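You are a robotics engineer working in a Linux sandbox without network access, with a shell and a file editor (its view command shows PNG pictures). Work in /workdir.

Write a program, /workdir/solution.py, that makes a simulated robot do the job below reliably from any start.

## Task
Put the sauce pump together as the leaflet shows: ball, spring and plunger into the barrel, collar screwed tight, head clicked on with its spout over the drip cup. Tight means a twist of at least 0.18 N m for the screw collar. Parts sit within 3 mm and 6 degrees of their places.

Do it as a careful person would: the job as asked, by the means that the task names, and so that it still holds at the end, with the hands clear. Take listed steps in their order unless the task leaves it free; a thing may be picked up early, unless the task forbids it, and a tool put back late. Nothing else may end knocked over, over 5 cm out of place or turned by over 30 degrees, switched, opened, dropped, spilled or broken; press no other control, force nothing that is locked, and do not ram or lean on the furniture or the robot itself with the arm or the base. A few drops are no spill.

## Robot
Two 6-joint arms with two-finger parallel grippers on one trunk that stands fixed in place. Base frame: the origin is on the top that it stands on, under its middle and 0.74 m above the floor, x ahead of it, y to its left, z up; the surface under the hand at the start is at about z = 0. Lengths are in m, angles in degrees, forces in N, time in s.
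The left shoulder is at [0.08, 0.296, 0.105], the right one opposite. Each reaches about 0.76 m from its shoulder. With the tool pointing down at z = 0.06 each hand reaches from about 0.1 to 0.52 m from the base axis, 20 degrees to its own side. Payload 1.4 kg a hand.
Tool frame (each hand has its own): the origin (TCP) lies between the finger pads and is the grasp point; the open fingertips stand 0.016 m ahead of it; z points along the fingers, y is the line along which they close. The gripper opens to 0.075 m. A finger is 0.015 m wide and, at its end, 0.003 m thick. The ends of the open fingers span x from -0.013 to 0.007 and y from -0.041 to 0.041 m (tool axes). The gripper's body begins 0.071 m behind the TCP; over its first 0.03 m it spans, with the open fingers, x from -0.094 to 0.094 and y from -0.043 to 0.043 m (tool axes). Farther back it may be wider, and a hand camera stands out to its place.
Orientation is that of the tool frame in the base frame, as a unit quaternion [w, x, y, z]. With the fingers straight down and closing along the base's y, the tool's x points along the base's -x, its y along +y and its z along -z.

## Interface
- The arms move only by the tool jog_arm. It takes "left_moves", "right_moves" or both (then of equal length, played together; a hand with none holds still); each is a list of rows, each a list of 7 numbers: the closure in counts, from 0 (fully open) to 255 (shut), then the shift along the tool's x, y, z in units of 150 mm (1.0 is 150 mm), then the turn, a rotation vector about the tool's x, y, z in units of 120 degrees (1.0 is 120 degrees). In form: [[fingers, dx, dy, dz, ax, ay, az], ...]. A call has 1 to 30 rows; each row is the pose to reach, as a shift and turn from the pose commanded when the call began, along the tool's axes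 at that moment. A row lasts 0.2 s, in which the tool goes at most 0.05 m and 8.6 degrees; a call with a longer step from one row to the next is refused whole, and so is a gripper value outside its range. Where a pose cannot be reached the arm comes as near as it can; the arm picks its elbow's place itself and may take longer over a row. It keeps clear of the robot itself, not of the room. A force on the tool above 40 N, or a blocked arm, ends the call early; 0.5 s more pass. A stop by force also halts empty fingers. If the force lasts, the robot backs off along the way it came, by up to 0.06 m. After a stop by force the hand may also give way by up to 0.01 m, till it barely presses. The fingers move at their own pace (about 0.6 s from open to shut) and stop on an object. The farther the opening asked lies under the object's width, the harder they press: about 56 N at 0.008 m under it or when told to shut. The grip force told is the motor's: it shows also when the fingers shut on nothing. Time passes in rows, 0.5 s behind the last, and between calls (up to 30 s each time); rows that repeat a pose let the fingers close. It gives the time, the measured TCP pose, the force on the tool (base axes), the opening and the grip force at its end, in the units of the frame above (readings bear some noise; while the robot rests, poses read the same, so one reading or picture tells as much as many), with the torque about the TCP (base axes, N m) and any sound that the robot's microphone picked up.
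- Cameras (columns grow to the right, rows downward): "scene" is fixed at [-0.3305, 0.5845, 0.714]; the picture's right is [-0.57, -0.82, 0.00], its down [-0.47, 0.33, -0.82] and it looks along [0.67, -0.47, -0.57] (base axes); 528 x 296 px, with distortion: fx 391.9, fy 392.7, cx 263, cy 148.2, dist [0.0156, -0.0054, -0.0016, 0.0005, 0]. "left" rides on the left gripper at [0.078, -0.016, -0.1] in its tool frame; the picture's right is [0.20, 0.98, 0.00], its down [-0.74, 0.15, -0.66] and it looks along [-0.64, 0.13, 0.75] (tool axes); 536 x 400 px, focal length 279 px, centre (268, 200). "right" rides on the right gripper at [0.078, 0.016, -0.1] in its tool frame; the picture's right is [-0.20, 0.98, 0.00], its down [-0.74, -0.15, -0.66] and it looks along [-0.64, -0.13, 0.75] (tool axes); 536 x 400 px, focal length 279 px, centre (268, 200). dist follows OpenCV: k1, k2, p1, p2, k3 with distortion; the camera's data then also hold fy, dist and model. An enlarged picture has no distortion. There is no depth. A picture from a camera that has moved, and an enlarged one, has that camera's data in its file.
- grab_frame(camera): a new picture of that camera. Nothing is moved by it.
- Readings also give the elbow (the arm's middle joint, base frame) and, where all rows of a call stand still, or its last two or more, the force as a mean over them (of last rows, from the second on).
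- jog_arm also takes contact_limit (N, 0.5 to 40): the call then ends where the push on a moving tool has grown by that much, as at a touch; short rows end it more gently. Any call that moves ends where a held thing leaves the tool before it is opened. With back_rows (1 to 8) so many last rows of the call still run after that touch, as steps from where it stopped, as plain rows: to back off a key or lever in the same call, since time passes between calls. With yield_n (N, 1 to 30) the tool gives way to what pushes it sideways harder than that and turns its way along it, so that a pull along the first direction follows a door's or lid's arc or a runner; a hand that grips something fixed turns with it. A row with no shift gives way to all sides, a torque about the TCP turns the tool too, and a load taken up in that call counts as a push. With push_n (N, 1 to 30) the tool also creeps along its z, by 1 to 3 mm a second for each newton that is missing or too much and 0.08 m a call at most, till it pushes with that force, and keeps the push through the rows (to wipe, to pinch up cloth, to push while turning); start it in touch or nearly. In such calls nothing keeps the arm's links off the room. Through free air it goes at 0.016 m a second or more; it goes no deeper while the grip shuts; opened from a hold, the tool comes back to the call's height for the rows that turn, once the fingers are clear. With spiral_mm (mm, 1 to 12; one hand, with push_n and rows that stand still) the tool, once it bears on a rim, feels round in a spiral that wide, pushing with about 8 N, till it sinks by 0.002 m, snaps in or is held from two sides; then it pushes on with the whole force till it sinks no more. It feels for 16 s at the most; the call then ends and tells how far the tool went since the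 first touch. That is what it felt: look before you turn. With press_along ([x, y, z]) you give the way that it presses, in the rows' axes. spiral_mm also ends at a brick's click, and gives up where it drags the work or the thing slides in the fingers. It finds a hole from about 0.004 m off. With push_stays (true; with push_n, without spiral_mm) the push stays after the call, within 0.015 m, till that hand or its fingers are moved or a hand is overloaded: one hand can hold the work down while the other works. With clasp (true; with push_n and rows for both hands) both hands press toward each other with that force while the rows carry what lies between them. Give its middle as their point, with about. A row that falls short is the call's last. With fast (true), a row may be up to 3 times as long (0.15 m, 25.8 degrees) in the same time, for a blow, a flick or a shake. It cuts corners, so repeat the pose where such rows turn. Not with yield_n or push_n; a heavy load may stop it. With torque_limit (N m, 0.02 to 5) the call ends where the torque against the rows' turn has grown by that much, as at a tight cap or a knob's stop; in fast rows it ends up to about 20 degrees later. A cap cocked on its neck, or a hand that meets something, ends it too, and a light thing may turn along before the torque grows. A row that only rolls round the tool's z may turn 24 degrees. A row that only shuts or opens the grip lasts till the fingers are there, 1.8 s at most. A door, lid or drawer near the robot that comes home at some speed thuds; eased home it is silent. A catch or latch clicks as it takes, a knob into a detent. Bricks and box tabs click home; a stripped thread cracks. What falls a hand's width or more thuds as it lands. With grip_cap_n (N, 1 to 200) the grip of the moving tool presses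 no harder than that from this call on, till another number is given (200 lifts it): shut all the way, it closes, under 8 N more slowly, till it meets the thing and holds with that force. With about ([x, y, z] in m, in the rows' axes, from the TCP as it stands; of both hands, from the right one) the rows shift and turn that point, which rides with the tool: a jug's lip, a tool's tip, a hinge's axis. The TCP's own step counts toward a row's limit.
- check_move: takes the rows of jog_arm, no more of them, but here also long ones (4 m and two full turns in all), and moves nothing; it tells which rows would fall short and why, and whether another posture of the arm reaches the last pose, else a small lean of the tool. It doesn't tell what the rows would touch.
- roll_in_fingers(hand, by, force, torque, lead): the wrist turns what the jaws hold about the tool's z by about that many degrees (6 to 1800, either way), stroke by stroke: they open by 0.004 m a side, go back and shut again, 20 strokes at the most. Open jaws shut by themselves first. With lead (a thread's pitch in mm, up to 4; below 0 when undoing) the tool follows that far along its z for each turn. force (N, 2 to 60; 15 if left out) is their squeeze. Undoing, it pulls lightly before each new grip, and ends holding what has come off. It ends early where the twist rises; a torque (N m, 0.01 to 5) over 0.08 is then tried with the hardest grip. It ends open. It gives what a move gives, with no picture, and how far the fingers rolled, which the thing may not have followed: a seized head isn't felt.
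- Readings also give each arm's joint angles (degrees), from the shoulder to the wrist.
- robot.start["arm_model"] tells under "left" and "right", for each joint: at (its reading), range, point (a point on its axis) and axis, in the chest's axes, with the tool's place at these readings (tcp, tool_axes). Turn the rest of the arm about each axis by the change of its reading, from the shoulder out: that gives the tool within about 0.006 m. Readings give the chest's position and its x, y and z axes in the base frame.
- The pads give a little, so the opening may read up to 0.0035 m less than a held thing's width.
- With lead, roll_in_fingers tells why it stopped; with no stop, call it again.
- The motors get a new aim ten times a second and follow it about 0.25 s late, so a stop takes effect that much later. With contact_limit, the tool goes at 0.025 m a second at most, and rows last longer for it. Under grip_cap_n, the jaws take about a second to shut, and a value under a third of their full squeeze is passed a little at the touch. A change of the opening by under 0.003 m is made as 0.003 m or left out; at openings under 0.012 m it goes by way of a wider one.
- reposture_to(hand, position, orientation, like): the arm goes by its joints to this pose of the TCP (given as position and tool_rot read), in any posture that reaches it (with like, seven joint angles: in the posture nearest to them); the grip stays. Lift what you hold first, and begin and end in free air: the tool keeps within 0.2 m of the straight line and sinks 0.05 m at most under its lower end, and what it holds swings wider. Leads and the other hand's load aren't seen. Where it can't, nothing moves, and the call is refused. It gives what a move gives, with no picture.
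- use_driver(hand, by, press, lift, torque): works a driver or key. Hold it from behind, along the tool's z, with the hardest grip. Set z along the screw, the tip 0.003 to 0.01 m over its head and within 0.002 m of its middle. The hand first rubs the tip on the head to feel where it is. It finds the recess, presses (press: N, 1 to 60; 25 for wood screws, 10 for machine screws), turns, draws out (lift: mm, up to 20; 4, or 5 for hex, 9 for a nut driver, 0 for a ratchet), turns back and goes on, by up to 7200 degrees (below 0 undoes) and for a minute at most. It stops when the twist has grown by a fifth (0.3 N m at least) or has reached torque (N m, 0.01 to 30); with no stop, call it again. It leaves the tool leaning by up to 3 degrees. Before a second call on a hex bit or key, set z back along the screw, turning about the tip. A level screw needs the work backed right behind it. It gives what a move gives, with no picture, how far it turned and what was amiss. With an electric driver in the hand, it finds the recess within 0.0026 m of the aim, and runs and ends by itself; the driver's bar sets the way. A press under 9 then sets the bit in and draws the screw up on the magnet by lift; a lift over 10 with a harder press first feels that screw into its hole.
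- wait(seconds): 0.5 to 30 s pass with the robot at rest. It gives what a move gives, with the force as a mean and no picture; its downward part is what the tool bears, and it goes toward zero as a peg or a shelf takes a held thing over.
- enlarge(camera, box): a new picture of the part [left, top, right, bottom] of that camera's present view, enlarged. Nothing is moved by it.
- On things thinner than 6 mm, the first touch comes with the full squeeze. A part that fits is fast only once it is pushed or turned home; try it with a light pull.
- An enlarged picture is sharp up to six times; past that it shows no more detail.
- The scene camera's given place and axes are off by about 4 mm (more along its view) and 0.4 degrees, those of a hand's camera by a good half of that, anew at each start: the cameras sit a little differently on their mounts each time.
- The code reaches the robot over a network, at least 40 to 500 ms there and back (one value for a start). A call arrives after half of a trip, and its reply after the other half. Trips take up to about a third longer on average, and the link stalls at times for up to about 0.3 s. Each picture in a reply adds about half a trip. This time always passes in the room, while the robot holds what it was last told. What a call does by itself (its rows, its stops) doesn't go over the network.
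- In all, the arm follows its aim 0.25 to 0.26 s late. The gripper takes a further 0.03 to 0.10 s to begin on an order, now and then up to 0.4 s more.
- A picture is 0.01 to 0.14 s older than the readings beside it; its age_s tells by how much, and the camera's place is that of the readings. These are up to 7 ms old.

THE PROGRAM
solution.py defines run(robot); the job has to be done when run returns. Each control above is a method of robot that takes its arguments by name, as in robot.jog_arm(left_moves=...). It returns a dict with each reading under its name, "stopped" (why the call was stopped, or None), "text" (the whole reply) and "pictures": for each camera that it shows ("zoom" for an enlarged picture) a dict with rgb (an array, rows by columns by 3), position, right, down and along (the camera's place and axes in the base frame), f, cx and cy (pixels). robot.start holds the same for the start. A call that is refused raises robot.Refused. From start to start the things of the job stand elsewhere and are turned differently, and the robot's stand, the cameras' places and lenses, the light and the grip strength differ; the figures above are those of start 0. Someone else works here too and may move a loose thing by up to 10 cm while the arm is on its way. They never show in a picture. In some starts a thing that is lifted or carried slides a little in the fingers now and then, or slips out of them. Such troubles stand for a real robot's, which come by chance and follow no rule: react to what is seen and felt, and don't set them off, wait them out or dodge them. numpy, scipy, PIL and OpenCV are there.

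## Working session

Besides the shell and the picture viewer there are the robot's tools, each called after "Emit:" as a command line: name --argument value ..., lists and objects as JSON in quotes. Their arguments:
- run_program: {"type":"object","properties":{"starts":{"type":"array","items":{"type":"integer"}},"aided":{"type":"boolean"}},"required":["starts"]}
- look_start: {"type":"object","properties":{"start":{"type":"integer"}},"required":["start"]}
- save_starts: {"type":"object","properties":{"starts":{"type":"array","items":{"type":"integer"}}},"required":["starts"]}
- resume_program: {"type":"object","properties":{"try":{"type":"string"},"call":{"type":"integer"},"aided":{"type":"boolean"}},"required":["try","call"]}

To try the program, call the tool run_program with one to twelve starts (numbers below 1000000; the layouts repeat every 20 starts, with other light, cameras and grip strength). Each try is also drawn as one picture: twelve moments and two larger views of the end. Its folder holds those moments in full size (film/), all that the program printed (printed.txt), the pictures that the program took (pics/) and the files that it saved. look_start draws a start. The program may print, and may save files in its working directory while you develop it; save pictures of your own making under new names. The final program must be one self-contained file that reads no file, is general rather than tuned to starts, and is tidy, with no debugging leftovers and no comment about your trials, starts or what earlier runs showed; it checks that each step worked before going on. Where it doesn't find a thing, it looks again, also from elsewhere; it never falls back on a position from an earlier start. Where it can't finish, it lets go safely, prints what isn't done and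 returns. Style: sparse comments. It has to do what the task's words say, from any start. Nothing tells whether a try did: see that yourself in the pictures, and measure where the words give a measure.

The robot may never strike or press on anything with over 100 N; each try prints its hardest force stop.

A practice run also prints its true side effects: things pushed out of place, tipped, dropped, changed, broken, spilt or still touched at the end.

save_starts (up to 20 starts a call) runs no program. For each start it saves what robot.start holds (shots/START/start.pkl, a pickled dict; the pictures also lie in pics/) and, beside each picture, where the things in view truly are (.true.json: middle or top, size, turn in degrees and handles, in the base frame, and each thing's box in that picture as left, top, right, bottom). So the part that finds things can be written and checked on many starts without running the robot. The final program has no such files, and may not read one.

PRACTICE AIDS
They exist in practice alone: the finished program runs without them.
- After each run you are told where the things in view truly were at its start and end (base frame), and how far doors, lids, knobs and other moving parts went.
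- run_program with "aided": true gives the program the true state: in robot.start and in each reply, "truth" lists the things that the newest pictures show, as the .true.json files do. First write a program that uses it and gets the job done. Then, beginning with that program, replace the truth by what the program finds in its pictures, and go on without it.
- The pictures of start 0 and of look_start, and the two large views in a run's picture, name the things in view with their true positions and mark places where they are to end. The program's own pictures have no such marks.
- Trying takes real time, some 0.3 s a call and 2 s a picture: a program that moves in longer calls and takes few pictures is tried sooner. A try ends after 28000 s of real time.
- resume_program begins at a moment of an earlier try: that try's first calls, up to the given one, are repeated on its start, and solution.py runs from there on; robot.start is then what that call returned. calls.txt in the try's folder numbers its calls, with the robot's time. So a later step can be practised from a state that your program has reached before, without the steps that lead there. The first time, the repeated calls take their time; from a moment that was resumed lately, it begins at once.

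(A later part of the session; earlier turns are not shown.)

```bash
cd /workdir && cat src/d_model.py src/e_scene.py
```

```text
# ---------------------------------------------------------------- where the arms truly are

class ArmModel:
    """Turns an arm's readings into true poses.

    The errors are a step of the camera, offsets and sag of the joints, and a step of the whole arm
    about the place where the tool starts.
    """
    DOUBT = np.r_[spread(1.2, 1.2, 0.3, 0.3), np.array([0.6, 0.8, 0.8, 3, 2.5, 2.5]) * DEG,
                  0.001, 0.002, 0.007, 0.012, spread(3, 3, 0.6, 0.3)]

    def __init__(self, hand, start):
        self.hand = hand
        self.errors, self.knowledge = np.zeros(len(self.DOUBT)), np.diag(self.DOUBT ** -2)
        self.expected = self.errors.copy()
        self.grey = np.full(3, np.log(180), np.float32)
        self.read(start)
        self.first_q, self.first_place = self.q, forward(hand, self.q)[:3, 3]
        picture = start["pictures"][hand]
        axes = Rotation.from_matrix(np.c_[picture["right"], picture["down"], picture["along"]])
        self.stated_mount = inv(self.reading) @ pose(axes.as_matrix(), picture["position"])
        self.mount = self.stated_mount.copy()
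        self.refresh()

    def read(self, reply):
        w, x, y, z = reply[self.hand + "_tool_rot"]
        self.reading = pose(Rotation.from_quat([x, y, z, w]).as_matrix(), reply[self.hand + "_position"])
        self.q = joints_for(self.hand, self.reading)
        self.width = reply[self.hand + "_gripper_width"]
        self.force = np.array(reply[self.hand + "_wrist_force"])
        self.torque = np.array(reply[self.hand + "_torque"])

    def footing(self, errors):
        first = forward(self.hand, self.first_q + errors[6:12])[:3, 3]
        return twisted(pose(p=self.first_place), errors[16:]) @ pose(p=-first)

    def true_camera(self, reading, q, errors=None):
        errors = self.errors if errors is None else errors
        links = frames(self.hand, q)
        bent = q + errors[6:12] - np.r_[0, errors[12:16], 0] * gravity_torques(links)
        tool = self.footing(errors) @ forward(self.hand, bent) @ inv(links[-1]) @ reading @ inv(self.stated_mount)
        return tool @ self.mount @ twisted(np.eye(4), errors[:6])

    def sensitivity(self, reading, q):
        base = self.true_camera(reading, q)
        nudges = self.errors + 1e-5 * np.eye(len(self.errors))
        return np.array([between(base, self.true_camera(reading, q, errors)) for errors in nudges]).T / 1e-5

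    def tool(self):
        return self.true_camera(self.reading @ self.stated_mount, self.q) @ inv(self.mount)

    def bodies(self):
        return hand_bodies(self.hand, self.tool(), self.width) + link_bodies(self.frames(self.q))

    def refresh(self):
        """Updates the quick model that planning uses."""
        sag = np.r_[0, self.errors[12:16], 0] * gravity_torques(frames(self.hand, self.q))
        self.offsets, self.foot = self.errors[6:12] - sag, self.footing(self.errors)
        self.unfoot = inv(self.foot)
        self.tip = inv(self.foot @ forward(self.hand, self.q + self.offsets)) @ self.tool()
        self.untip = inv(self.tip)

    def frames(self, q):
        links = self.foot @ np.array(frames(self.hand, q + self.offsets))
        links[-1] = links[-1] @ self.tip
        return links

    def joints(self, T):
        q = joints_for(self.hand, self.unfoot @ T @ self.untip)
        return None if q is None else q - self.offsets

    def fit_mount(self, shots):
        """Finds the camera's place on the hand from the outlines of the fingers."""
        for reach in np.array([4, 4, 3, 2, 1.5, 1, 0.7, 0.5]) * MM:
            rows = []
            for shot in shots:
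                tool = shot.tool()
                for finger, T in hand_bodies(self.hand, tool, shot.width)[:2]:
                    edges = finger.edges[:70]
                    edges = edges[shot.images[0].contains(apply(T, edges[:, :3]))]
                    _, normal, way, clarity, _ = shot.images[0].find_edges(edges, T, reach)
                    rows.append(np.c_[-normal @ tool[:3, :3], way, clarity])
            rows = np.vstack(rows)
            J, way, step = rows[:, :3], rows[:, 3], np.zeros(3)
            for _ in range(5):
                weight = rows[:, 4] / (1 + ((way - J @ step) / (reach / 3)) ** 2)
                step = np.linalg.solve((J.T * weight) @ J + np.eye(3), (J.T * weight) @ way)
            self.mount[:3, 3] += step

    def fit_grey(self, shots):
        """Takes the commonest colour on the bench as the table's grey."""
        colours = []
        for shot in shots:
            image, eye = shot.images[0], shot.camera[:3, 3]
            rays = image.rays(4)
            hits = eye - rays * eye[2] / np.minimum(rays[..., 2:], -1e-3)
            on_bench = (abs(hits[..., 0] - 0.3) < 0.25) & (abs(hits[..., 1]) < 0.55)
            colours.append(image.log[2::4, 2::4][on_bench & (image.open_view()[2::4, 2::4] > 0)])
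        colours = np.vstack(colours)
        grey = np.median(colours[colours[:, 0] - colours[:, 2] < np.median(colours[:, 0] - colours[:, 2])], 0)
        for _ in range(6):
            off = colours - grey
            grey = np.median(colours[(abs(off[:, 0] - off[:, 2]) < 0.07) & (abs(off[:, 1]) < 0.35)], 0)
        self.grey = grey.astype(np.float32)


# ---------------------------------------------------------------- the things on the bench

BOARDS = ("left board", "right board")
PARTS = ("lid", "barrel", "ball", "spring", "plunger", "collar", "ring", "head", "cup")
RESTS = {"barrel": ("left board", (42, 60.5, 9.5)), "plunger": ("left board", (-42, 60.5, 21)),
         "ball": ("right board", (0, 80, 20))}
BENCH = np.array([[0.08, -0.52], [0.54, 0.52]])
LOOSE = Doubt(spread(3, 2.5, 5, 5))
FLAT = Doubt(spread(3, 0.1, 0.05, 3))
ADRIFT = Doubt(spread(8, 0.1, 0.05, 3))
LEVEL = np.eye(6)[[0, 1, 5]]


def turns(step, span=360):
    return [rz(a * DEG) for a in range(0, span, step)]


def leaning(tilt, step, span=360):
    return [R @ ry(tilt * DEG) for R in turns(step, span)]


UPRIGHT, OVERTURNED = [np.eye(3)], [rx(np.pi)]
ATTITUDES = {
    "left board": [rz(a * DEG) for a in range(-120, -59, 6)],
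    "right board": [rz(a * DEG) for a in range(-120, -59, 6)],
    "leaflet": [rz(a * DEG) for a in range(-105, -74, 3)],
    "jar": turns(6),
    "lid": turns(10, 90) + [R @ S for R in leaning(9, 45) for S in turns(15, 90)],
    "barrel": UPRIGHT + leaning(21, 30) + leaning(88, 8),
    "ball": UPRIGHT,
    "spring": UPRIGHT + leaning(90, 20, 180),
    "plunger": UPRIGHT + leaning(93, 10),
    "collar": UPRIGHT + leaning(17, 45) + leaning(90, 20),
    "ring": UPRIGHT + leaning(30, 45) + leaning(90, 45, 180),
    "head": turns(10) + [R @ ry(side * 90 * DEG) for R in turns(12) for side in (1, -1)],
    "cup": UPRIGHT + leaning(22, 45) + leaning(100, 20),
}


def area_round(T, reach):
    return np.clip(T[:2, 3] + [[-reach], [reach]], *BENCH)


class Scene:
    """The poses of the things, and the fitting that keeps them up to date."""

    def __init__(self):
        self.poses, self.support = {}, {}
        self.rng = np.random.default_rng(0)

    def bodies(self, *without):
        return [(shape_of(name), T) for name, T in self.poses.items() if name not in without]

    def share(self, name):
        """The share of the thing's edges that its last fit found."""
        good, seen = self.support[name]
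        return good / (seen + 5)

    def relief(self, name):
        """A function that gives the height of what the thing could lie on."""
        heights, corner = np.zeros((700, 400), np.float32), np.array([-0.1, -0.7])
        ground = [(solid, self.poses[other]) for other in (*BOARDS, "jar", "lid") if other in self.poses
                  for solid in shape_of(other).solids if solid.opaque and name in PARTS and other != name]
        for points in sorted((apply(T, solid.corners) for solid, T in ground), key=lambda points: points[:, 2].max()):
            hull = cv2.convexHull(((points[:, :2] - corner) / 0.002).round().astype(np.int32))
            cv2.fillConvexPoly(heights, hull, float(points[:, 2].max()))

        def height(points):
            cells = np.clip(((points[..., :2] - corner) / 0.002).round().astype(int), 0, (399, 699))
            return heights[cells[..., 1], cells[..., 0]]
        return height

    @staticmethod
    def resting(name, R, places, relief):
        """The poses in which the thing, turned by R, rests with its middle over the places."""
        shape = shape_of(name)
        points = shape.skin @ R.T
        points = points[points[:, 2] < points[:, 2].min() + 9 * MM]
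        points = points[np.argsort(points[:, 2])][::1 + len(points) // 40]
        places = places - (R @ shape.middle)[:2]
        heights = (relief(places[:, None] + points[:, :2]) - points[:, 2]).max(1)
        return pose(np.broadcast_to(R, (len(places), 3, 3)), np.c_[places, heights])

    def fits_in(self, name, T):
        return name not in PARTS or gap(apply(T, shape_of(name).skin), self.bodies(name), 0.005) > -4 * MM

    def polish(self, images, name, T, doubt, blurs, count=200):
        """The likeliest pose near T."""
        shape = shape_of(name)
        step = climb(lambda steps, blur: likeness(images, shape, doubt.moved(shape, T, steps), blur, 100),
                     doubt.deviation, np.array(blurs) * MM, self.rng, count)
        return doubt.moved(shape, T, step)

    def snap(self, images, name, T, doubt, reaches):
        """Fits one thing to the nearest edges; returns its pose and the share of its edges that are there."""
        shape, moved = shape_of(name), np.zeros(6)
        prior, bodies = doubt.knowledge(shape, T), self.bodies(name) + [(shape, T)]
        samples = [(image, image.visible_edges(shape, T, bodies)) for image in images]
        for reach in reaches:
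            matches = [Match(image, edges, T, reach * MM) for image, edges in samples if len(edges) > 3]
            step, _ = robust_step(prior, moved, [(np.arange(6), match.slopes(T[:3, 3]), match) for match in matches])
            T, moved = twisted(T, step), moved + step
        good, seen = sum((match.tally for match in matches), np.zeros(2))
        return T, good / (seen + 8)

    def refit(self, shots, name, doubt):
        """Fits a thing afresh from several starts round its believed pose; returns the share of its edges found."""
        images, T = [image for shot in shots for image in shot.images], self.poses[name]
        starts = [T, self.polish(images, name, T, doubt, (4, 3, 2, 1.5, 1, 1))]
        if name == "spring":
            starts += [self.polish(images, name, T @ pose(R), doubt, (2, 1.5, 1, 1, 0.7, 0.7, 0.5), 500) for R in turns(60)]
        found = [self.snap(images, name, start, doubt, (2, 1.5, 1, 0.7, 0.5)) for start in starts]
        self.poses[name], share = max(found, key=lambda item: item[1])
        return share

    def candidates(self, images, name, area, count):
        """The likeliest resting poses within the area, well apart from each other."""
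        shape, relief = shape_of(name), self.relief(name)
        step = np.clip(shape.radius / 7, 4 * MM, 12 * MM)
        places = np.stack(np.meshgrid(*(np.arange(*ends, step) for ends in np.transpose(area))), -1).reshape(-1, 2)
        poses = np.vstack([self.resting(name, R, places, relief) for R in ATTITUDES[name]])
        merit = np.concatenate([likeness(images, shape, part, 1.2 * step, 16)
                                for part in np.array_split(poses, 1 + len(poses) // 8000)])
        poses = poses[np.argsort(-merit)[:4000]]
        poses = poses[np.argsort(-likeness(images, shape, poses, step, 100))]
        found = []
        marks = poses[:, :3, :3] @ shape.corners[::5].T + poses[:, :3, 3:]
        marks = np.c_[marks.min(2), marks.max(2), poses[:, :3, 1 if name in ("jar", "head") else 2] * 0.02]
        while len(poses) and len(found) < count:
            if self.fits_in(name, poses[0]):
                found.append(poses[0])
            apart = abs(marks - marks[0]).max(1) > 2.2 * step
            poses, marks = poses[apart], marks[apart]
        return found

    def search(self, shots, name, area=BENCH, hints=(), count=8):
        """The likeliest poses of the thing, best first, each with the share of its edges that are there."""
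        wide, images = [shot.images[0] for shot in shots], [image for shot in shots for image in shot.images]
        doubt = Doubt(spread(3, 2.5, 6, 5), 90 if name == "spring" else 0.01) if name in PARTS else ADRIFT
        starts = [self.polish(wide, name, T, doubt, (5, 4, 3, 2, 2, 1.5))
                  for T in self.candidates(wide, name, area, count)]
        if name in RESTS:
            starts.append(self.poses[RESTS[name][0]] @ pose(p=np.array(RESTS[name][1]) * MM))
        found = [self.snap(images, name, T, doubt, (3, 2, 1.5, 1)) for T in [*starts, *hints]]
        return sorted(found, key=lambda item: -item[1] - likeness(wide, shape_of(name), item[0][None], 1.5 * MM, 400)[0])

    def adjust(self, shots, free, reaches, fixed=(), learn=False):
        """Fits the free things (name: doubt), the shots and the arms' errors to the edges in the pictures."""
        arms = list({shot.arm.hand: shot.arm for shot in shots}.values())
        sizes = [len(arm.errors) for arm in arms] + [6] * (len(shots) + len(free))
        ends = np.cumsum(sizes)
        slot = {key: np.arange(end - size, end) for key, size, end in zip([*arms, *shots, *free], sizes, ends)}
        prior = np.zeros((ends[-1], ends[-1]))
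        for key, at in slot.items():
            prior[np.ix_(at, at)] = (free[key].knowledge(shape_of(key), self.poses[key]) if key in free
                                     else key.knowledge)
        moved = np.zeros(ends[-1])
        for shot in shots:
            moved[slot[shot]], moved[slot[shot.arm]] = shot.residue, shot.arm.errors - shot.arm.expected
        names, samples = [*free, *fixed], {}
        for round_, reach in enumerate(np.array(reaches) * MM):
            terms, tally = [], {name: np.zeros(2) for name in names}
            for shot in shots:
                chain = shot.arm.sensitivity(shot.reading, shot.q)
                for image, name in itertools.product(shot.images, names):
                    T = self.poses[name]
                    if round_ % 3 == 0:
                        samples[image, name] = image.visible_edges(shape_of(name), T, self.bodies())
                    if len(samples[image, name]) > 3:
                        match = Match(image, samples[image, name], T, reach)
                        J = -match.slopes(shot.camera[:3, 3])
                        J, at = np.c_[J @ chain, J], np.r_[slot[shot.arm], slot[shot]]
                        if name in free:
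                            J, at = np.c_[J, match.slopes(T[:3, 3])], np.r_[at, slot[name]]
                        terms.append((at, J, match))
                        tally[name] += match.tally
            step, H = robust_step(prior, moved, terms)
            moved += step
            for arm in arms:
                arm.errors = arm.errors + step[slot[arm]]
            for shot in shots:
                shot.residue = moved[slot[shot]]
                shot.place()
            for name in free:
                self.poses[name] = twisted(self.poses[name], step[slot[name]])
        self.support.update(tally)
        for arm in arms:
            arm.refresh()
            if learn:
                arm.expected, arm.knowledge = arm.errors, inv(inv(H)[np.ix_(slot[arm], slot[arm])])

    def find_board(self, shots, name):
        """Finds a board together with the gross errors of the wrist that looks at it."""
        arm, images, shape = shots[0].arm, [shot.images[0] for shot in shots], shape_of(name)
        gross = [9, 10, 11, 18]
        effects = {shot: arm.sensitivity(shot.reading, shot.q)[:, gross].T for shot in shots}
        area = [(0.18, 0.06), (0.42, 0.42)] if name == "left board" else [(0.18, -0.38), (0.42, 0.03)]
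        found = []
        for T in self.candidates(images, name, area, 3):
            def merit(steps, blur):
                def seen_from(image):
                    camera = image.shot.camera
                    return camera @ inv(twisted(camera, steps[:, 3:] @ effects[image.shot])) @ boards

                boards = twisted(T, steps[:, :3] @ LEVEL)
                return likeness(images, shape, seen_from, blur, 120)

            deviation = np.r_[0.015, 0.015, 4 * DEG, arm.DOUBT[gross] * 1.2]
            step = climb(merit, deviation, np.array([20, 16, 14, 12, 10, 8, 7, 6, 5, 4, 4]) * MM, self.rng, 600)
            found.append((merit(step[None], 4 * MM)[0], twisted(T, step[:3] @ LEVEL), step[3:]))
        _, self.poses[name], arm.errors[gross] = max(found, key=lambda item: item[0])
        for shot in shots:
            shot.place()
        self.adjust(shots, {name: ADRIFT}, (6, 4, 3, 2, 1.5))

    def join(self, left, right):
        """Brings what the right arm sees into line with what the left arm sees."""
        pivot = pose(p=right[0].arm.first_place)

        def merit(steps, blur):
            moves = twisted(pivot, steps @ LEVEL) @ inv(pivot)
            views = [(right, "jar", inv(moves)), (right, "left board", inv(moves)), (left, "right board", moves)]
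            return sum(likeness([shot.images[0] for shot in shots], shape_of(name), move @ self.poses[name], blur, 150)
                       for shots, name, move in views)

        step = climb(merit, np.array([0.008, 0.008, 1.2 * DEG]), np.array([8, 7, 6, 5, 4, 3, 3]) * MM, self.rng) @ LEVEL
        right[0].arm.errors[16:] += step
        self.poses["right board"] = twisted(pivot, step) @ inv(pivot) @ self.poses["right board"]
        for shot in right:
            shot.place()

    def calibrate(self, shots):
        """Finds the boards, the jar and the leaflet, and the errors of both arms."""
        left, right = ([shot for shot in shots if shot.arm.hand == hand] for hand in SIDE)
        for own in (left, right):
            own[0].arm.fit_mount(own)
            for shot in own:
                shot.place()
            own[0].arm.fit_grey(own)
            self.find_board(own, own[0].arm.hand + " board")
        self.poses["jar"] = self.search(left, "jar", [(0.15, -0.15), (0.4, 0.2)])[0][0]
        self.adjust(left, {"left board": FLAT, "jar": FLAT}, (4, 3, 2, 1.5))
        self.join(left, right)
        self.adjust(shots, dict.fromkeys(self.poses, FLAT), (4, 3, 2, 1.5, 1, 1))
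        self.poses["leaflet"] = self.search(left, "leaflet", [(0.46, 0.1), (0.66, 0.5)], count=14)[0][0]
```

```bash
cd /workdir && cat src/f_arm.py src/g_plan.py src/h_bench.py
```

```text
# ---------------------------------------------------------------- moving an arm

WIDEST = 0.075
STEERING = np.array([0.7, 0.7, 0.6, 0.35, 0.35, 0.35])


class Arm(ArmModel):
    """Moves one soft arm by joint steps, making up for the friction in its joints."""
    PLAY = np.array([0.2, 0.55, 0.55, 0.5, 0.2, 0.25]) * DEG
    STIFFNESS = np.array([80, 80, 80, 10, 10, 10.0])

    def __init__(self, robot, hand):
        super().__init__(hand, robot.start)
        self.robot, self.opening = robot, WIDEST
        self.aim, self.trim = self.q.copy(), np.zeros(6)
        self.held, self.grip = None, None

    def send(self, aims, **options):
        """Plays the commanded joint angles as rows."""
        closure = float(np.clip(255 * (1 - self.opening / WIDEST), 0, 255))
        poses, last = [], forward(self.hand, self.aim)
        for q in aims:
            poses += line(poses[-1] if poses else last, forward(self.hand, q), 0.045, 8 * DEG)
        for first in range(0, len(poses), 30):
            steps = [between(np.eye(4), inv(last) @ T) for T in poses[first:first + 30]]
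            rows = [[closure, *(step / np.repeat([0.15, 120 * DEG], 3)).tolist()] for step in steps]
            self.reply = self.robot.jog_arm(**{self.hand + "_moves": rows}, **options)
            self.read(self.reply)
            last = poses[first + len(rows) - 1]
            if self.reply["stopped"]:
                self.aim, self.trim = self.q.copy(), np.zeros(6)
                raise Setback(f"the {self.hand} arm was stopped: {self.reply['stopped']}")
        self.aim = aims[-1]

    def follow(self, path):
        """Goes through the joint angles in free air, leading each joint by its play."""
        if any(q is None for q in path):
            raise Setback(f"the {self.hand} arm cannot reach")
        aims, previous = [], self.q
        for q in path:
            self.trim = np.clip(self.trim + 3 * (q - previous), -self.PLAY, self.PLAY)
            aims.append(q + self.trim)
            previous = q
        self.send(aims)
        self.trim = np.clip(self.aim - self.q, -self.PLAY, self.PLAY)
        self.aim = self.q + self.trim

    def path_to(self, T, length=0.008):
        """Joint angles along the straight line to the true pose T."""
        self.refresh()
        path = [self.joints(P) for P in line(self.tool(), T, length, 4 * DEG)]
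        if min(joint_room(q) for q in path) < 0:
            raise Setback(f"the {self.hand} arm cannot reach")
        return path

    def slide(self, T, length=0.008):
        self.follow(self.path_to(T, length))

    def step(self, T, point=(0, 0, 0), gains=STEERING):
        """One short step of a steady motion. Returns what the point misses by, which also trims the next step."""
        self.send([self.path_to(T)[-1] + self.trim])
        tool = self.tool()
        miss = np.r_[apply(T, point) - apply(tool, point), between(tool, T)[3:]]
        self.trim += np.linalg.solve(jacobian(self.frames(self.q), apply(tool, point)), gains * miss)
        return miss[:3]

    def ease(self, T):
        """Slides toward T as far as the arm reaches."""
        self.refresh()
        path = list(itertools.takewhile(lambda q: joint_room(q) > 0, map(self.joints, line(self.tool(), T, 0.008))))
        if path:
            self.follow(path)

    def pressing(self, q, force, point):
        """The command under which the point of the hand presses straight down with this force at q."""
        links = self.frames(q)
        return q - force * jacobian(links, apply(links[-1], point))[2] / self.STIFFNESS

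    def relax(self):
        self.trim = np.zeros(6)
        self.send([self.q.copy()] * 2)

    def fingers(self, opening, force=None):
        self.opening = min(opening, WIDEST)
        self.send([self.aim] * 2, **({"grip_cap_n": force} if force else {}))


# ---------------------------------------------------------------- planning

class Room:
    """How much room an arm has among the things."""

    def __init__(self, arm, loose, close, other_arm, floor):
        """The fingers are meant to come near the close bodies and the table."""
        self.arm, self.loose, self.close, self.other_arm, self.floor = arm, loose, close, other_arm, floor
        self.loose += [(link_shape(0), pose(p=SHOULDER[hand])) for hand in SIDE] + [(link_shape("mast"), np.eye(4))]

    def beside(self, shape, T):
        """The room that is left with one more close body."""
        room = copy.copy(self)
        room.close = self.close + [(shape, T)]
        return room

    def clearance(self, q, width, load=None):
        links = self.arm.frames(q)
        hand = hand_bodies(self.arm.hand, links[-1], width)
        fingers = skin_of(hand[:2])
        tips = (fingers - links[-1][:3, 3]) @ links[-1][:3, 2] > -0.02
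        bulk = np.vstack([fingers[~tips], skin_of(hand[2:] + link_bodies(links)[2:])])
        fingers = fingers[tips]
        if load:
            fingers = np.vstack([fingers, apply(links[-1] @ load[1], load[0].skin)])
        near = min(gap(fingers, self.close), fingers[:, 2].min() - self.floor) + 6 * MM * bool(self.close)
        apart = gap(np.vstack([fingers, bulk]), self.other_arm, 0.045) - 0.015
        return min(near, apart, gap(fingers, self.loose), gap(bulk, self.loose + self.close), bulk[:, 2].min() - self.floor)


def route(room, start, goal, width, load, rng):
    """Corners of a clear path in joint space."""
    arm = room.arm
    ends = [(arm.frames(q)[-1][:3, 3], room.clearance(q, width, load) - 1 * MM) for q in (start, goal)]
    weights = np.array([0.4, 0.4, 0.35, 0.25, 0.2, 0.12])

    def spare(q):
        place = arm.frames(q)[-1][:3, 3]
        need = min(0.016, *(least + 0.15 * norm(place - end) for end, least in ends))
        return room.clearance(q, width, load) - need

    def clear(a, b):
        length, gone = abs(b - a) @ weights + 1e-9, 0
        while gone < length:
            left = spare(b + (a - b) * gone / length)
            if left < 0:
                return False
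            gone += left + 0.008
        return True

    def sample():
        q = start + (goal - start) * rng.uniform(-0.1, 1.1) + rng.normal(size=6) * np.array([15, 20, 20, 25, 12, 20]) * DEG
        return np.clip(q, LOWEST + 5 * DEG, HIGHEST - 5 * DEG)

    trees = [[[start]], [[goal]]]
    for attempt in range(400):
        own, other = trees[attempt % 2], trees[1 - attempt % 2]
        target = sample() if attempt else start
        branch = min(own, key=lambda b: abs(b[-1] - target) @ weights)
        target = branch[-1] + (target - branch[-1]) * min(1, 0.12 / (abs(target - branch[-1]) @ weights + 1e-9))
        if not clear(branch[-1], target):
            continue
        own.append(branch + [target])
        meeting = min(other, key=lambda b: abs(b[-1] - target) @ weights)
        if clear(target, meeting[-1]):
            path = (own[-1] + meeting[::-1])[::-1 if attempt % 2 else 1]
            corners = [path.pop(0)]
            while path:
                far = next(i for i in reversed(range(len(path))) if i == 0 or clear(corners[-1], path[i]))
                corners.append(path[far])
                del path[:far + 1]
            return corners
    raise Setback(f"no clear way for the {arm.hand} arm")


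class Handling:
    """How a part is held: its width, the heights on its axis that may lie at the pad's point, and the squeeze."""

    def __init__(self, width, heights, squeeze, pad=(-2, 0, 8), copies=24, length=None, spare=(22, 12)):
        self.width, self.heights, self.pad, self.spare = (np.array(v) * MM for v in (width, heights, pad, spare))
        self.squeeze, self.copies, self.period = squeeze, copies, 2 * np.pi / copies * (copies < 24)
        self.flips = [np.eye(4)] + ([pose(rx(np.pi), (0, 0, length * MM))] if length else [])

    def grasp(self, azimuth, tilt, height):
        return pose(pointing(azimuth, tilt), (0, 0, height)) @ pose(p=-self.pad)


HANDLING = {
    "lid": Handling(41, [26], 40, copies=4),
    "barrel": Handling(39, [115], 30),
    "ball": Handling(14, [7], 15, pad=(2.5, 0, 12.3), spare=(7,)),
    "spring": Handling(22, [48, 40], 12, length=60),
    "plunger": Handling(12, [70, 85], 25),
    "collar": Handling(52, [26, 30], 40),
    "ring": Handling(26, [10], 15, pad=(0, 0, 10), length=12),
    "head": Handling(38, [21], 50, copies=1),
    "cup": Handling(52, [21], 12),
}
TILTS = np.array([5, 12, 20, 26, 32, 38, 45, 52, 60, 70, 80, 90, 98]) * DEG
STANDOFF = 0.035


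def rate(room, stops):
    """The cost of going through the stops (tool pose, opening, load), or None if it cannot be done."""
    path = [room.arm.joints(T) for T, _, _ in stops]
    spare = min(joint_room(q) for q in path)
    if spare < 2.5 * DEG:
        return None
    clearance = 0.014
    for q, (_, width, load) in zip(path, stops):
        clearance = min(clearance, room.clearance(q, width, load))
        if clearance < 3.5 * MM:
            return None
    return 3 * DEG / min(spare, 15 * DEG) + 5 * MM / clearance + 0.3 * abs(path[0][4]) + 0.15 * abs(path[0][5])


class Move:
    """A way to take a part from where it is to a goal."""

    def __init__(self, cost, arm, start, take, goal, put, opening):
        self.cost, self.arm, self.opening = cost, arm, opening
        self.start, self.take, self.goal, self.put = start, take, goal, put


def ways_to_take(arm, name, start, tilt, height, room, lift):
    """Maps the step of the azimuth to the cost and the opening."""
    handling, found = HANDLING[name], {}
    for k in range(24):
        tool = start @ handling.grasp(k * 15 * DEG, tilt, height)
        for extra in handling.spare:
            opening = min(handling.width + extra, WIDEST)
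            stops = [(raised(tool, h), width, None) for h in (0, STANDOFF / 2) for width in (opening, handling.width)]
            cost = rate(room, stops + [(raised(tool, lift), opening, None)])
            if cost is not None:
                found[k] = cost + 8 * MM / extra, opening
                break
    return found


def ways_to_put(arm, name, goal, tilt, height, room, travel, steps):
    handling, found = HANDLING[name], {}
    for k in steps:
        tool = goal @ handling.grasp(k * 15 * DEG, tilt, height)
        stops = [(tool, handling.width + 0.01, None)] + [(raised(tool, h * travel), handling.width, None) for h in (0.5, 1)]
        cost = rate(room, stops)
        if cost is not None:
            found[k] = cost
    return found


def plan_move(arm, name, start, goal, room, lift, travel):
    """The cheapest grasp that serves at both ends, or None."""
    handling, best = HANDLING[name], None
    stride, taking = 24 // handling.copies, room.beside(shape_of(name), start)
    for tilt, height, flip in itertools.product(TILTS, handling.heights, handling.flips):
        toll = 0.8 * tilt + 0.2 * (height != handling.heights[0])
        if best and toll + 1.4 > best.cost:
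            break
        takes = ways_to_take(arm, name, start @ flip, tilt, height, taking, lift)
        steps = {(k + turn) % 24 for k in takes for turn in range(0, 24, stride)}
        puts = ways_to_put(arm, name, goal, tilt, height, room, travel, steps)
        for (k, (cost, opening)), (j, more) in itertools.product(takes.items(), puts.items()):
            if (j - k) % stride == 0 and (not best or cost + more + toll < best.cost):
                grasps = [handling.grasp(i * 15 * DEG, tilt, height) for i in (k, j)]
                best = Move(cost + more + toll, arm, start @ flip, grasps[0], goal, grasps[1], opening)
    return best


# ---------------------------------------------------------------- looking and getting about

# Bearing toward the middle, reach, height, twist and tilt of a hand.
PARKED = (-8, 0.19, 0.2, 0, 20)
SURVEY = [(-10, 0.25, 0.19, -40, 10), (10, 0.17, 0.18, -40, 10), (32, 0.17, 0.17, 0, 3), (60, 0.17, 0.18, -40, 10),
          (68, 0.17, 0.17, 0, 3), (55, 0.25, 0.23, -35, 32), (50, 0.31, 0.19, 15, 10), (25, 0.3, 0.19, 0, 10),
          (20, 0.24, 0.23, 40, 32)]


TALLEST = {"barrel": 0.125, "plunger": 0.125, "spring": 0.07, "jar": 0.125}
SEEN, SURE = 0.5, 0.6


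def station(hand, bearing, reach, height, twist, tilt):
    bearing, twist = -SIDE[hand] * bearing * DEG, -SIDE[hand] * twist * DEG
    place = SHOULDER[hand] * [1, 1, 0] + rz(bearing) @ (reach, 0, height)
    return joints_for(hand, pose(pointing(bearing + twist, tilt * DEG), place))


def joint_steps(corners, step=4 * DEG):
    return [q for a, b in zip(corners, corners[1:]) for q in np.linspace(a, b, int(abs(b - a).max() / step) + 2)[1:]]


class Bench:
    """Both arms among the things."""

    def __init__(self, robot):
        self.robot, self.scene = robot, Scene()
        self.arms = [Arm(robot, hand) for hand in SIDE]
        self.built, self.lost = ["jar"], {}

    def other(self, arm):
        return self.arms[1 - self.arms.index(arm)]

    def points(self, name, low=-1, high=1):
        """Points on a thing, between two heights of its own."""
        skin = shape_of(name).skin
        return apply(self.scene.poses[name], skin[(skin[:, 2] >= low) & (skin[:, 2] <= high)])

    def shoot(self, arm, *regions):
        """Takes a picture, and an enlargement of each set of points."""
        shot = Shot(arm, self.other(arm), self.robot.grab_frame(camera=arm.hand)["pictures"][arm.hand])
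        wide = shot.images[0]
        for points in regions:
            pixels = wide.project(points[wide.contains(points)])
            if len(pixels):
                size = wide.size * np.clip(((np.ptp(pixels, axis=0) + 24) / wide.size).max(), 1 / 6, 1)
                corner = np.clip((pixels.min(0) + pixels.max(0) - size) / 2, 0, wide.size - size)
                if size[0] < 0.7 * wide.size[0]:
                    reply = self.robot.enlarge(camera=arm.hand, box=[int(v) for v in (*corner, *(corner + size))])
                    shot.images.append(Image(shot, reply["pictures"]["zoom"]))
        return shot

    def room(self, arm, close=(), without=(), alone=False):
        without = (*without, arm.held)
        near = [(shape_of(name), T) for name, T in self.scene.poses.items() if name in close and name not in without]
        floor = 0 if close else max((TALLEST.get(name, 0.04) for name in self.lost), default=0)
        return Room(arm, self.scene.bodies(*close, *without), near, [] if alone else self.other(arm).bodies(), floor)

    def travel(self, arm, q, close=()):
        if q is None:
            raise Setback(f"the {arm.hand} arm cannot reach")
        arm.refresh()
        load = arm.held and (shape_of(arm.held), arm.grip)
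        if abs(q - arm.q).max() > 1.5 * DEG:
            corners = route(self.room(arm, close), arm.q, q, arm.width, load, self.scene.rng)
            arm.follow(joint_steps(corners, 3 * DEG if load else 4.5 * DEG))

    def park(self, arm):
        self.travel(arm, station(arm.hand, *PARKED))

    def survey(self):
        """Pictures of the whole bench, from high above the things."""
        shots = []
        for arm in self.arms:
            arm.follow(joint_steps([arm.q, joints_for(arm.hand, pose(pointing(0, 13 * DEG), (*arm.reading[:2, 3], 0.19)))]))
        for arm in self.arms:
            for place in SURVEY:
                arm.follow(joint_steps([arm.q, station(arm.hand, *place)]))
                shots.append(self.shoot(arm))
            arm.follow(joint_steps([arm.q, station(arm.hand, *PARKED)]))
        return shots

    def viewpoint(self, arm, points, subjects, dip, unlike=()):
        """Joint angles from which the camera sees the points well, and not along the given directions."""
        middle = (points.min(0) + points.max(0)) / 2
        bearing, options = heading(middle - SHOULDER[arm.hand]), []
        points = points[::1 + len(points) // 60]
        screens = self.scene.bodies(*subjects) + self.other(arm).bodies()
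        for turn, down, distance, aside in itertools.product(np.arange(-45, 46, 15) * DEG, np.arange(10, 80, 13) * DEG,
                                                             (0.17, 0.2, 0.24, 0.28, 0.32), (5 * DEG, 20 * DEG)):
            view = rz(bearing + turn) @ ry(down)[:, 0]
            R = pointing(bearing + turn - SIDE[arm.hand] * 8 * DEG, 49 * DEG - down - aside)
            tool = pose(R, middle - distance * view - R @ arm.mount[:3, 3])
            q = arm.joints(tool)
            if joint_room(q) > 4 * DEG:
                camera = tool @ arm.mount
                local = apply(inv(camera), points)
                unseen = (abs(local[:, :2]) > local[:, 2:] * (0.9, 0.66)).any(1)
                unseen |= hidden(camera[:3, 3], points, screens + hand_bodies(arm.hand, tool, arm.width), 3 * MM)
                alike = max(((view @ direction) ** 2 for direction in unlike), default=0)
                options.append((distance / 0.1 + abs(down - dip) + 0.3 * abs(turn) + 3 * unseen.mean() + 1.5 * alike, q))
        room = self.room(arm)
        options.sort(key=lambda option: option[0])
        return next((q for _, q in options if room.clearance(q, arm.width) > 0.018), None)

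    def look(self, points, subjects=(), dip=50 * DEG):
        """Shots of the points from two sides."""
        middle, shots, views = points.mean(0), [], []
        near, far = sorted(self.arms, key=lambda arm: norm(SHOULDER[arm.hand] - middle))
        for arm in (near, far, near):
            if len(shots) < 2 and (arm is near or norm(SHOULDER[arm.hand] - middle) < 0.48):
                self.park(self.other(arm))
                q = self.viewpoint(arm, points, subjects, dip, views)
                if q is not None:
                    self.travel(arm, q)
                    shots.append(self.shoot(arm, points))
                    views.append(unit(middle - shots[-1].camera[:3, 3]))
        if shots:
            self.scene.adjust(shots, {}, (4, 3, 2, 1.5, 1), fixed=[name for name in (*BOARDS, "jar") if name in self.scene.poses])
        return shots

    def lose(self, name):
        self.lost[name] = self.scene.poses.pop(name, self.lost.get(name))

    def confirm(self, name, T, shots, hints=()):
        """Looks closely at a likely place of a lost thing; tells whether it is there."""
        scene, doubt = self.scene, LOOSE if name in PARTS else FLAT
        close = self.look(apply(T, shape_of(name).skin), self.built)
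        if close:
            middle = pose(p=apply(T, shape_of(name).middle))
            scene.poses[name] = scene.search(close, name, area_round(middle, 0.035), [T, *hints], 4)[0][0]
            scene.refit(close, name, Doubt(spread(1.5, 1, 2, 2), 30 if name == "spring" else 0.01))
            scene.adjust(close, {name: doubt}, (1.5, 1, 0.7, 0.5))
            if scene.share(name) > SURE:
                del self.lost[name]
                return True
            del scene.poses[name]
        shots += close
        return False

    def locate(self, name, shots, area, hints=(), tries=3):
        """Finds a lost thing in the shots; tells whether it did."""
        refuted = []
        for T, _ in self.scene.search(shots, name, area, hints, 12):
            middle = apply(T, shape_of(name).middle)
            if len(refuted) < tries and all(norm(middle - other) > 0.025 for other in refuted):
                if self.confirm(name, T, shots, hints):
                    return True
                refuted.append(middle)
        return False

    def find(self, name, hints=()):
        """Looks for a lost thing, first round the place where it was and then all over the bench."""
        shots = []
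        for area in (area_round(self.lost[name], 0.14), BENCH, BENCH):
            counts = np.ceil((area[1] - area[0]) / 0.29).astype(int)
            for cell in itertools.product(*map(range, counts)):
                spot = area[0] + (area[1] - area[0]) * (np.add(cell, 0.5) + self.scene.rng.uniform(-0.15, 0.15, 2)) / counts
                shots += self.look(np.vstack([circle(0.12, 0.02, at=spot), circle(0.06, 0.02, at=spot)]), dip=62 * DEG)
            if shots and self.locate(name, shots, area, hints):
                return
        raise Setback(f"the {name} is nowhere to be seen")

    def take_stock(self):
        """Surveys the bench, calibrates the arms and finds the parts."""
        scene, shots = self.scene, self.survey()
        scene.calibrate(shots)
        areas = {name: np.clip(BENCH, (0, -0.03), 1) if name in ("lid", "barrel", "plunger") else np.clip(BENCH, -1, (1, 0.15))
                 for name in PARTS}
        for name in ("lid", "plunger", "collar", "head", "ring", "cup"):
            scene.poses[name] = scene.search(shots, name, areas[name], count=5)[0][0]
        scene.adjust(shots, {name: LOOSE if name in PARTS else FLAT for name in scene.poses if name != "leaflet"},
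                     (2, 1.5, 1, 1), learn=True)
        scene.adjust(shots, {"leaflet": FLAT}, (4, 3, 2))
        for name in PARTS:
            if name not in scene.poses or scene.share(name) < SEEN:
                self.lost[name] = scene.poses.pop(name, pose(p=(*areas[name].mean(0), 0)))
        for name in sorted(self.lost, key=lambda name: -TALLEST.get(name, 0)):
            for shot in shots:
                shot.images[0].ignore(scene.bodies(*["leaflet"] * (name == "barrel")))
            self.locate(name, shots, areas[name], tries=5)
```

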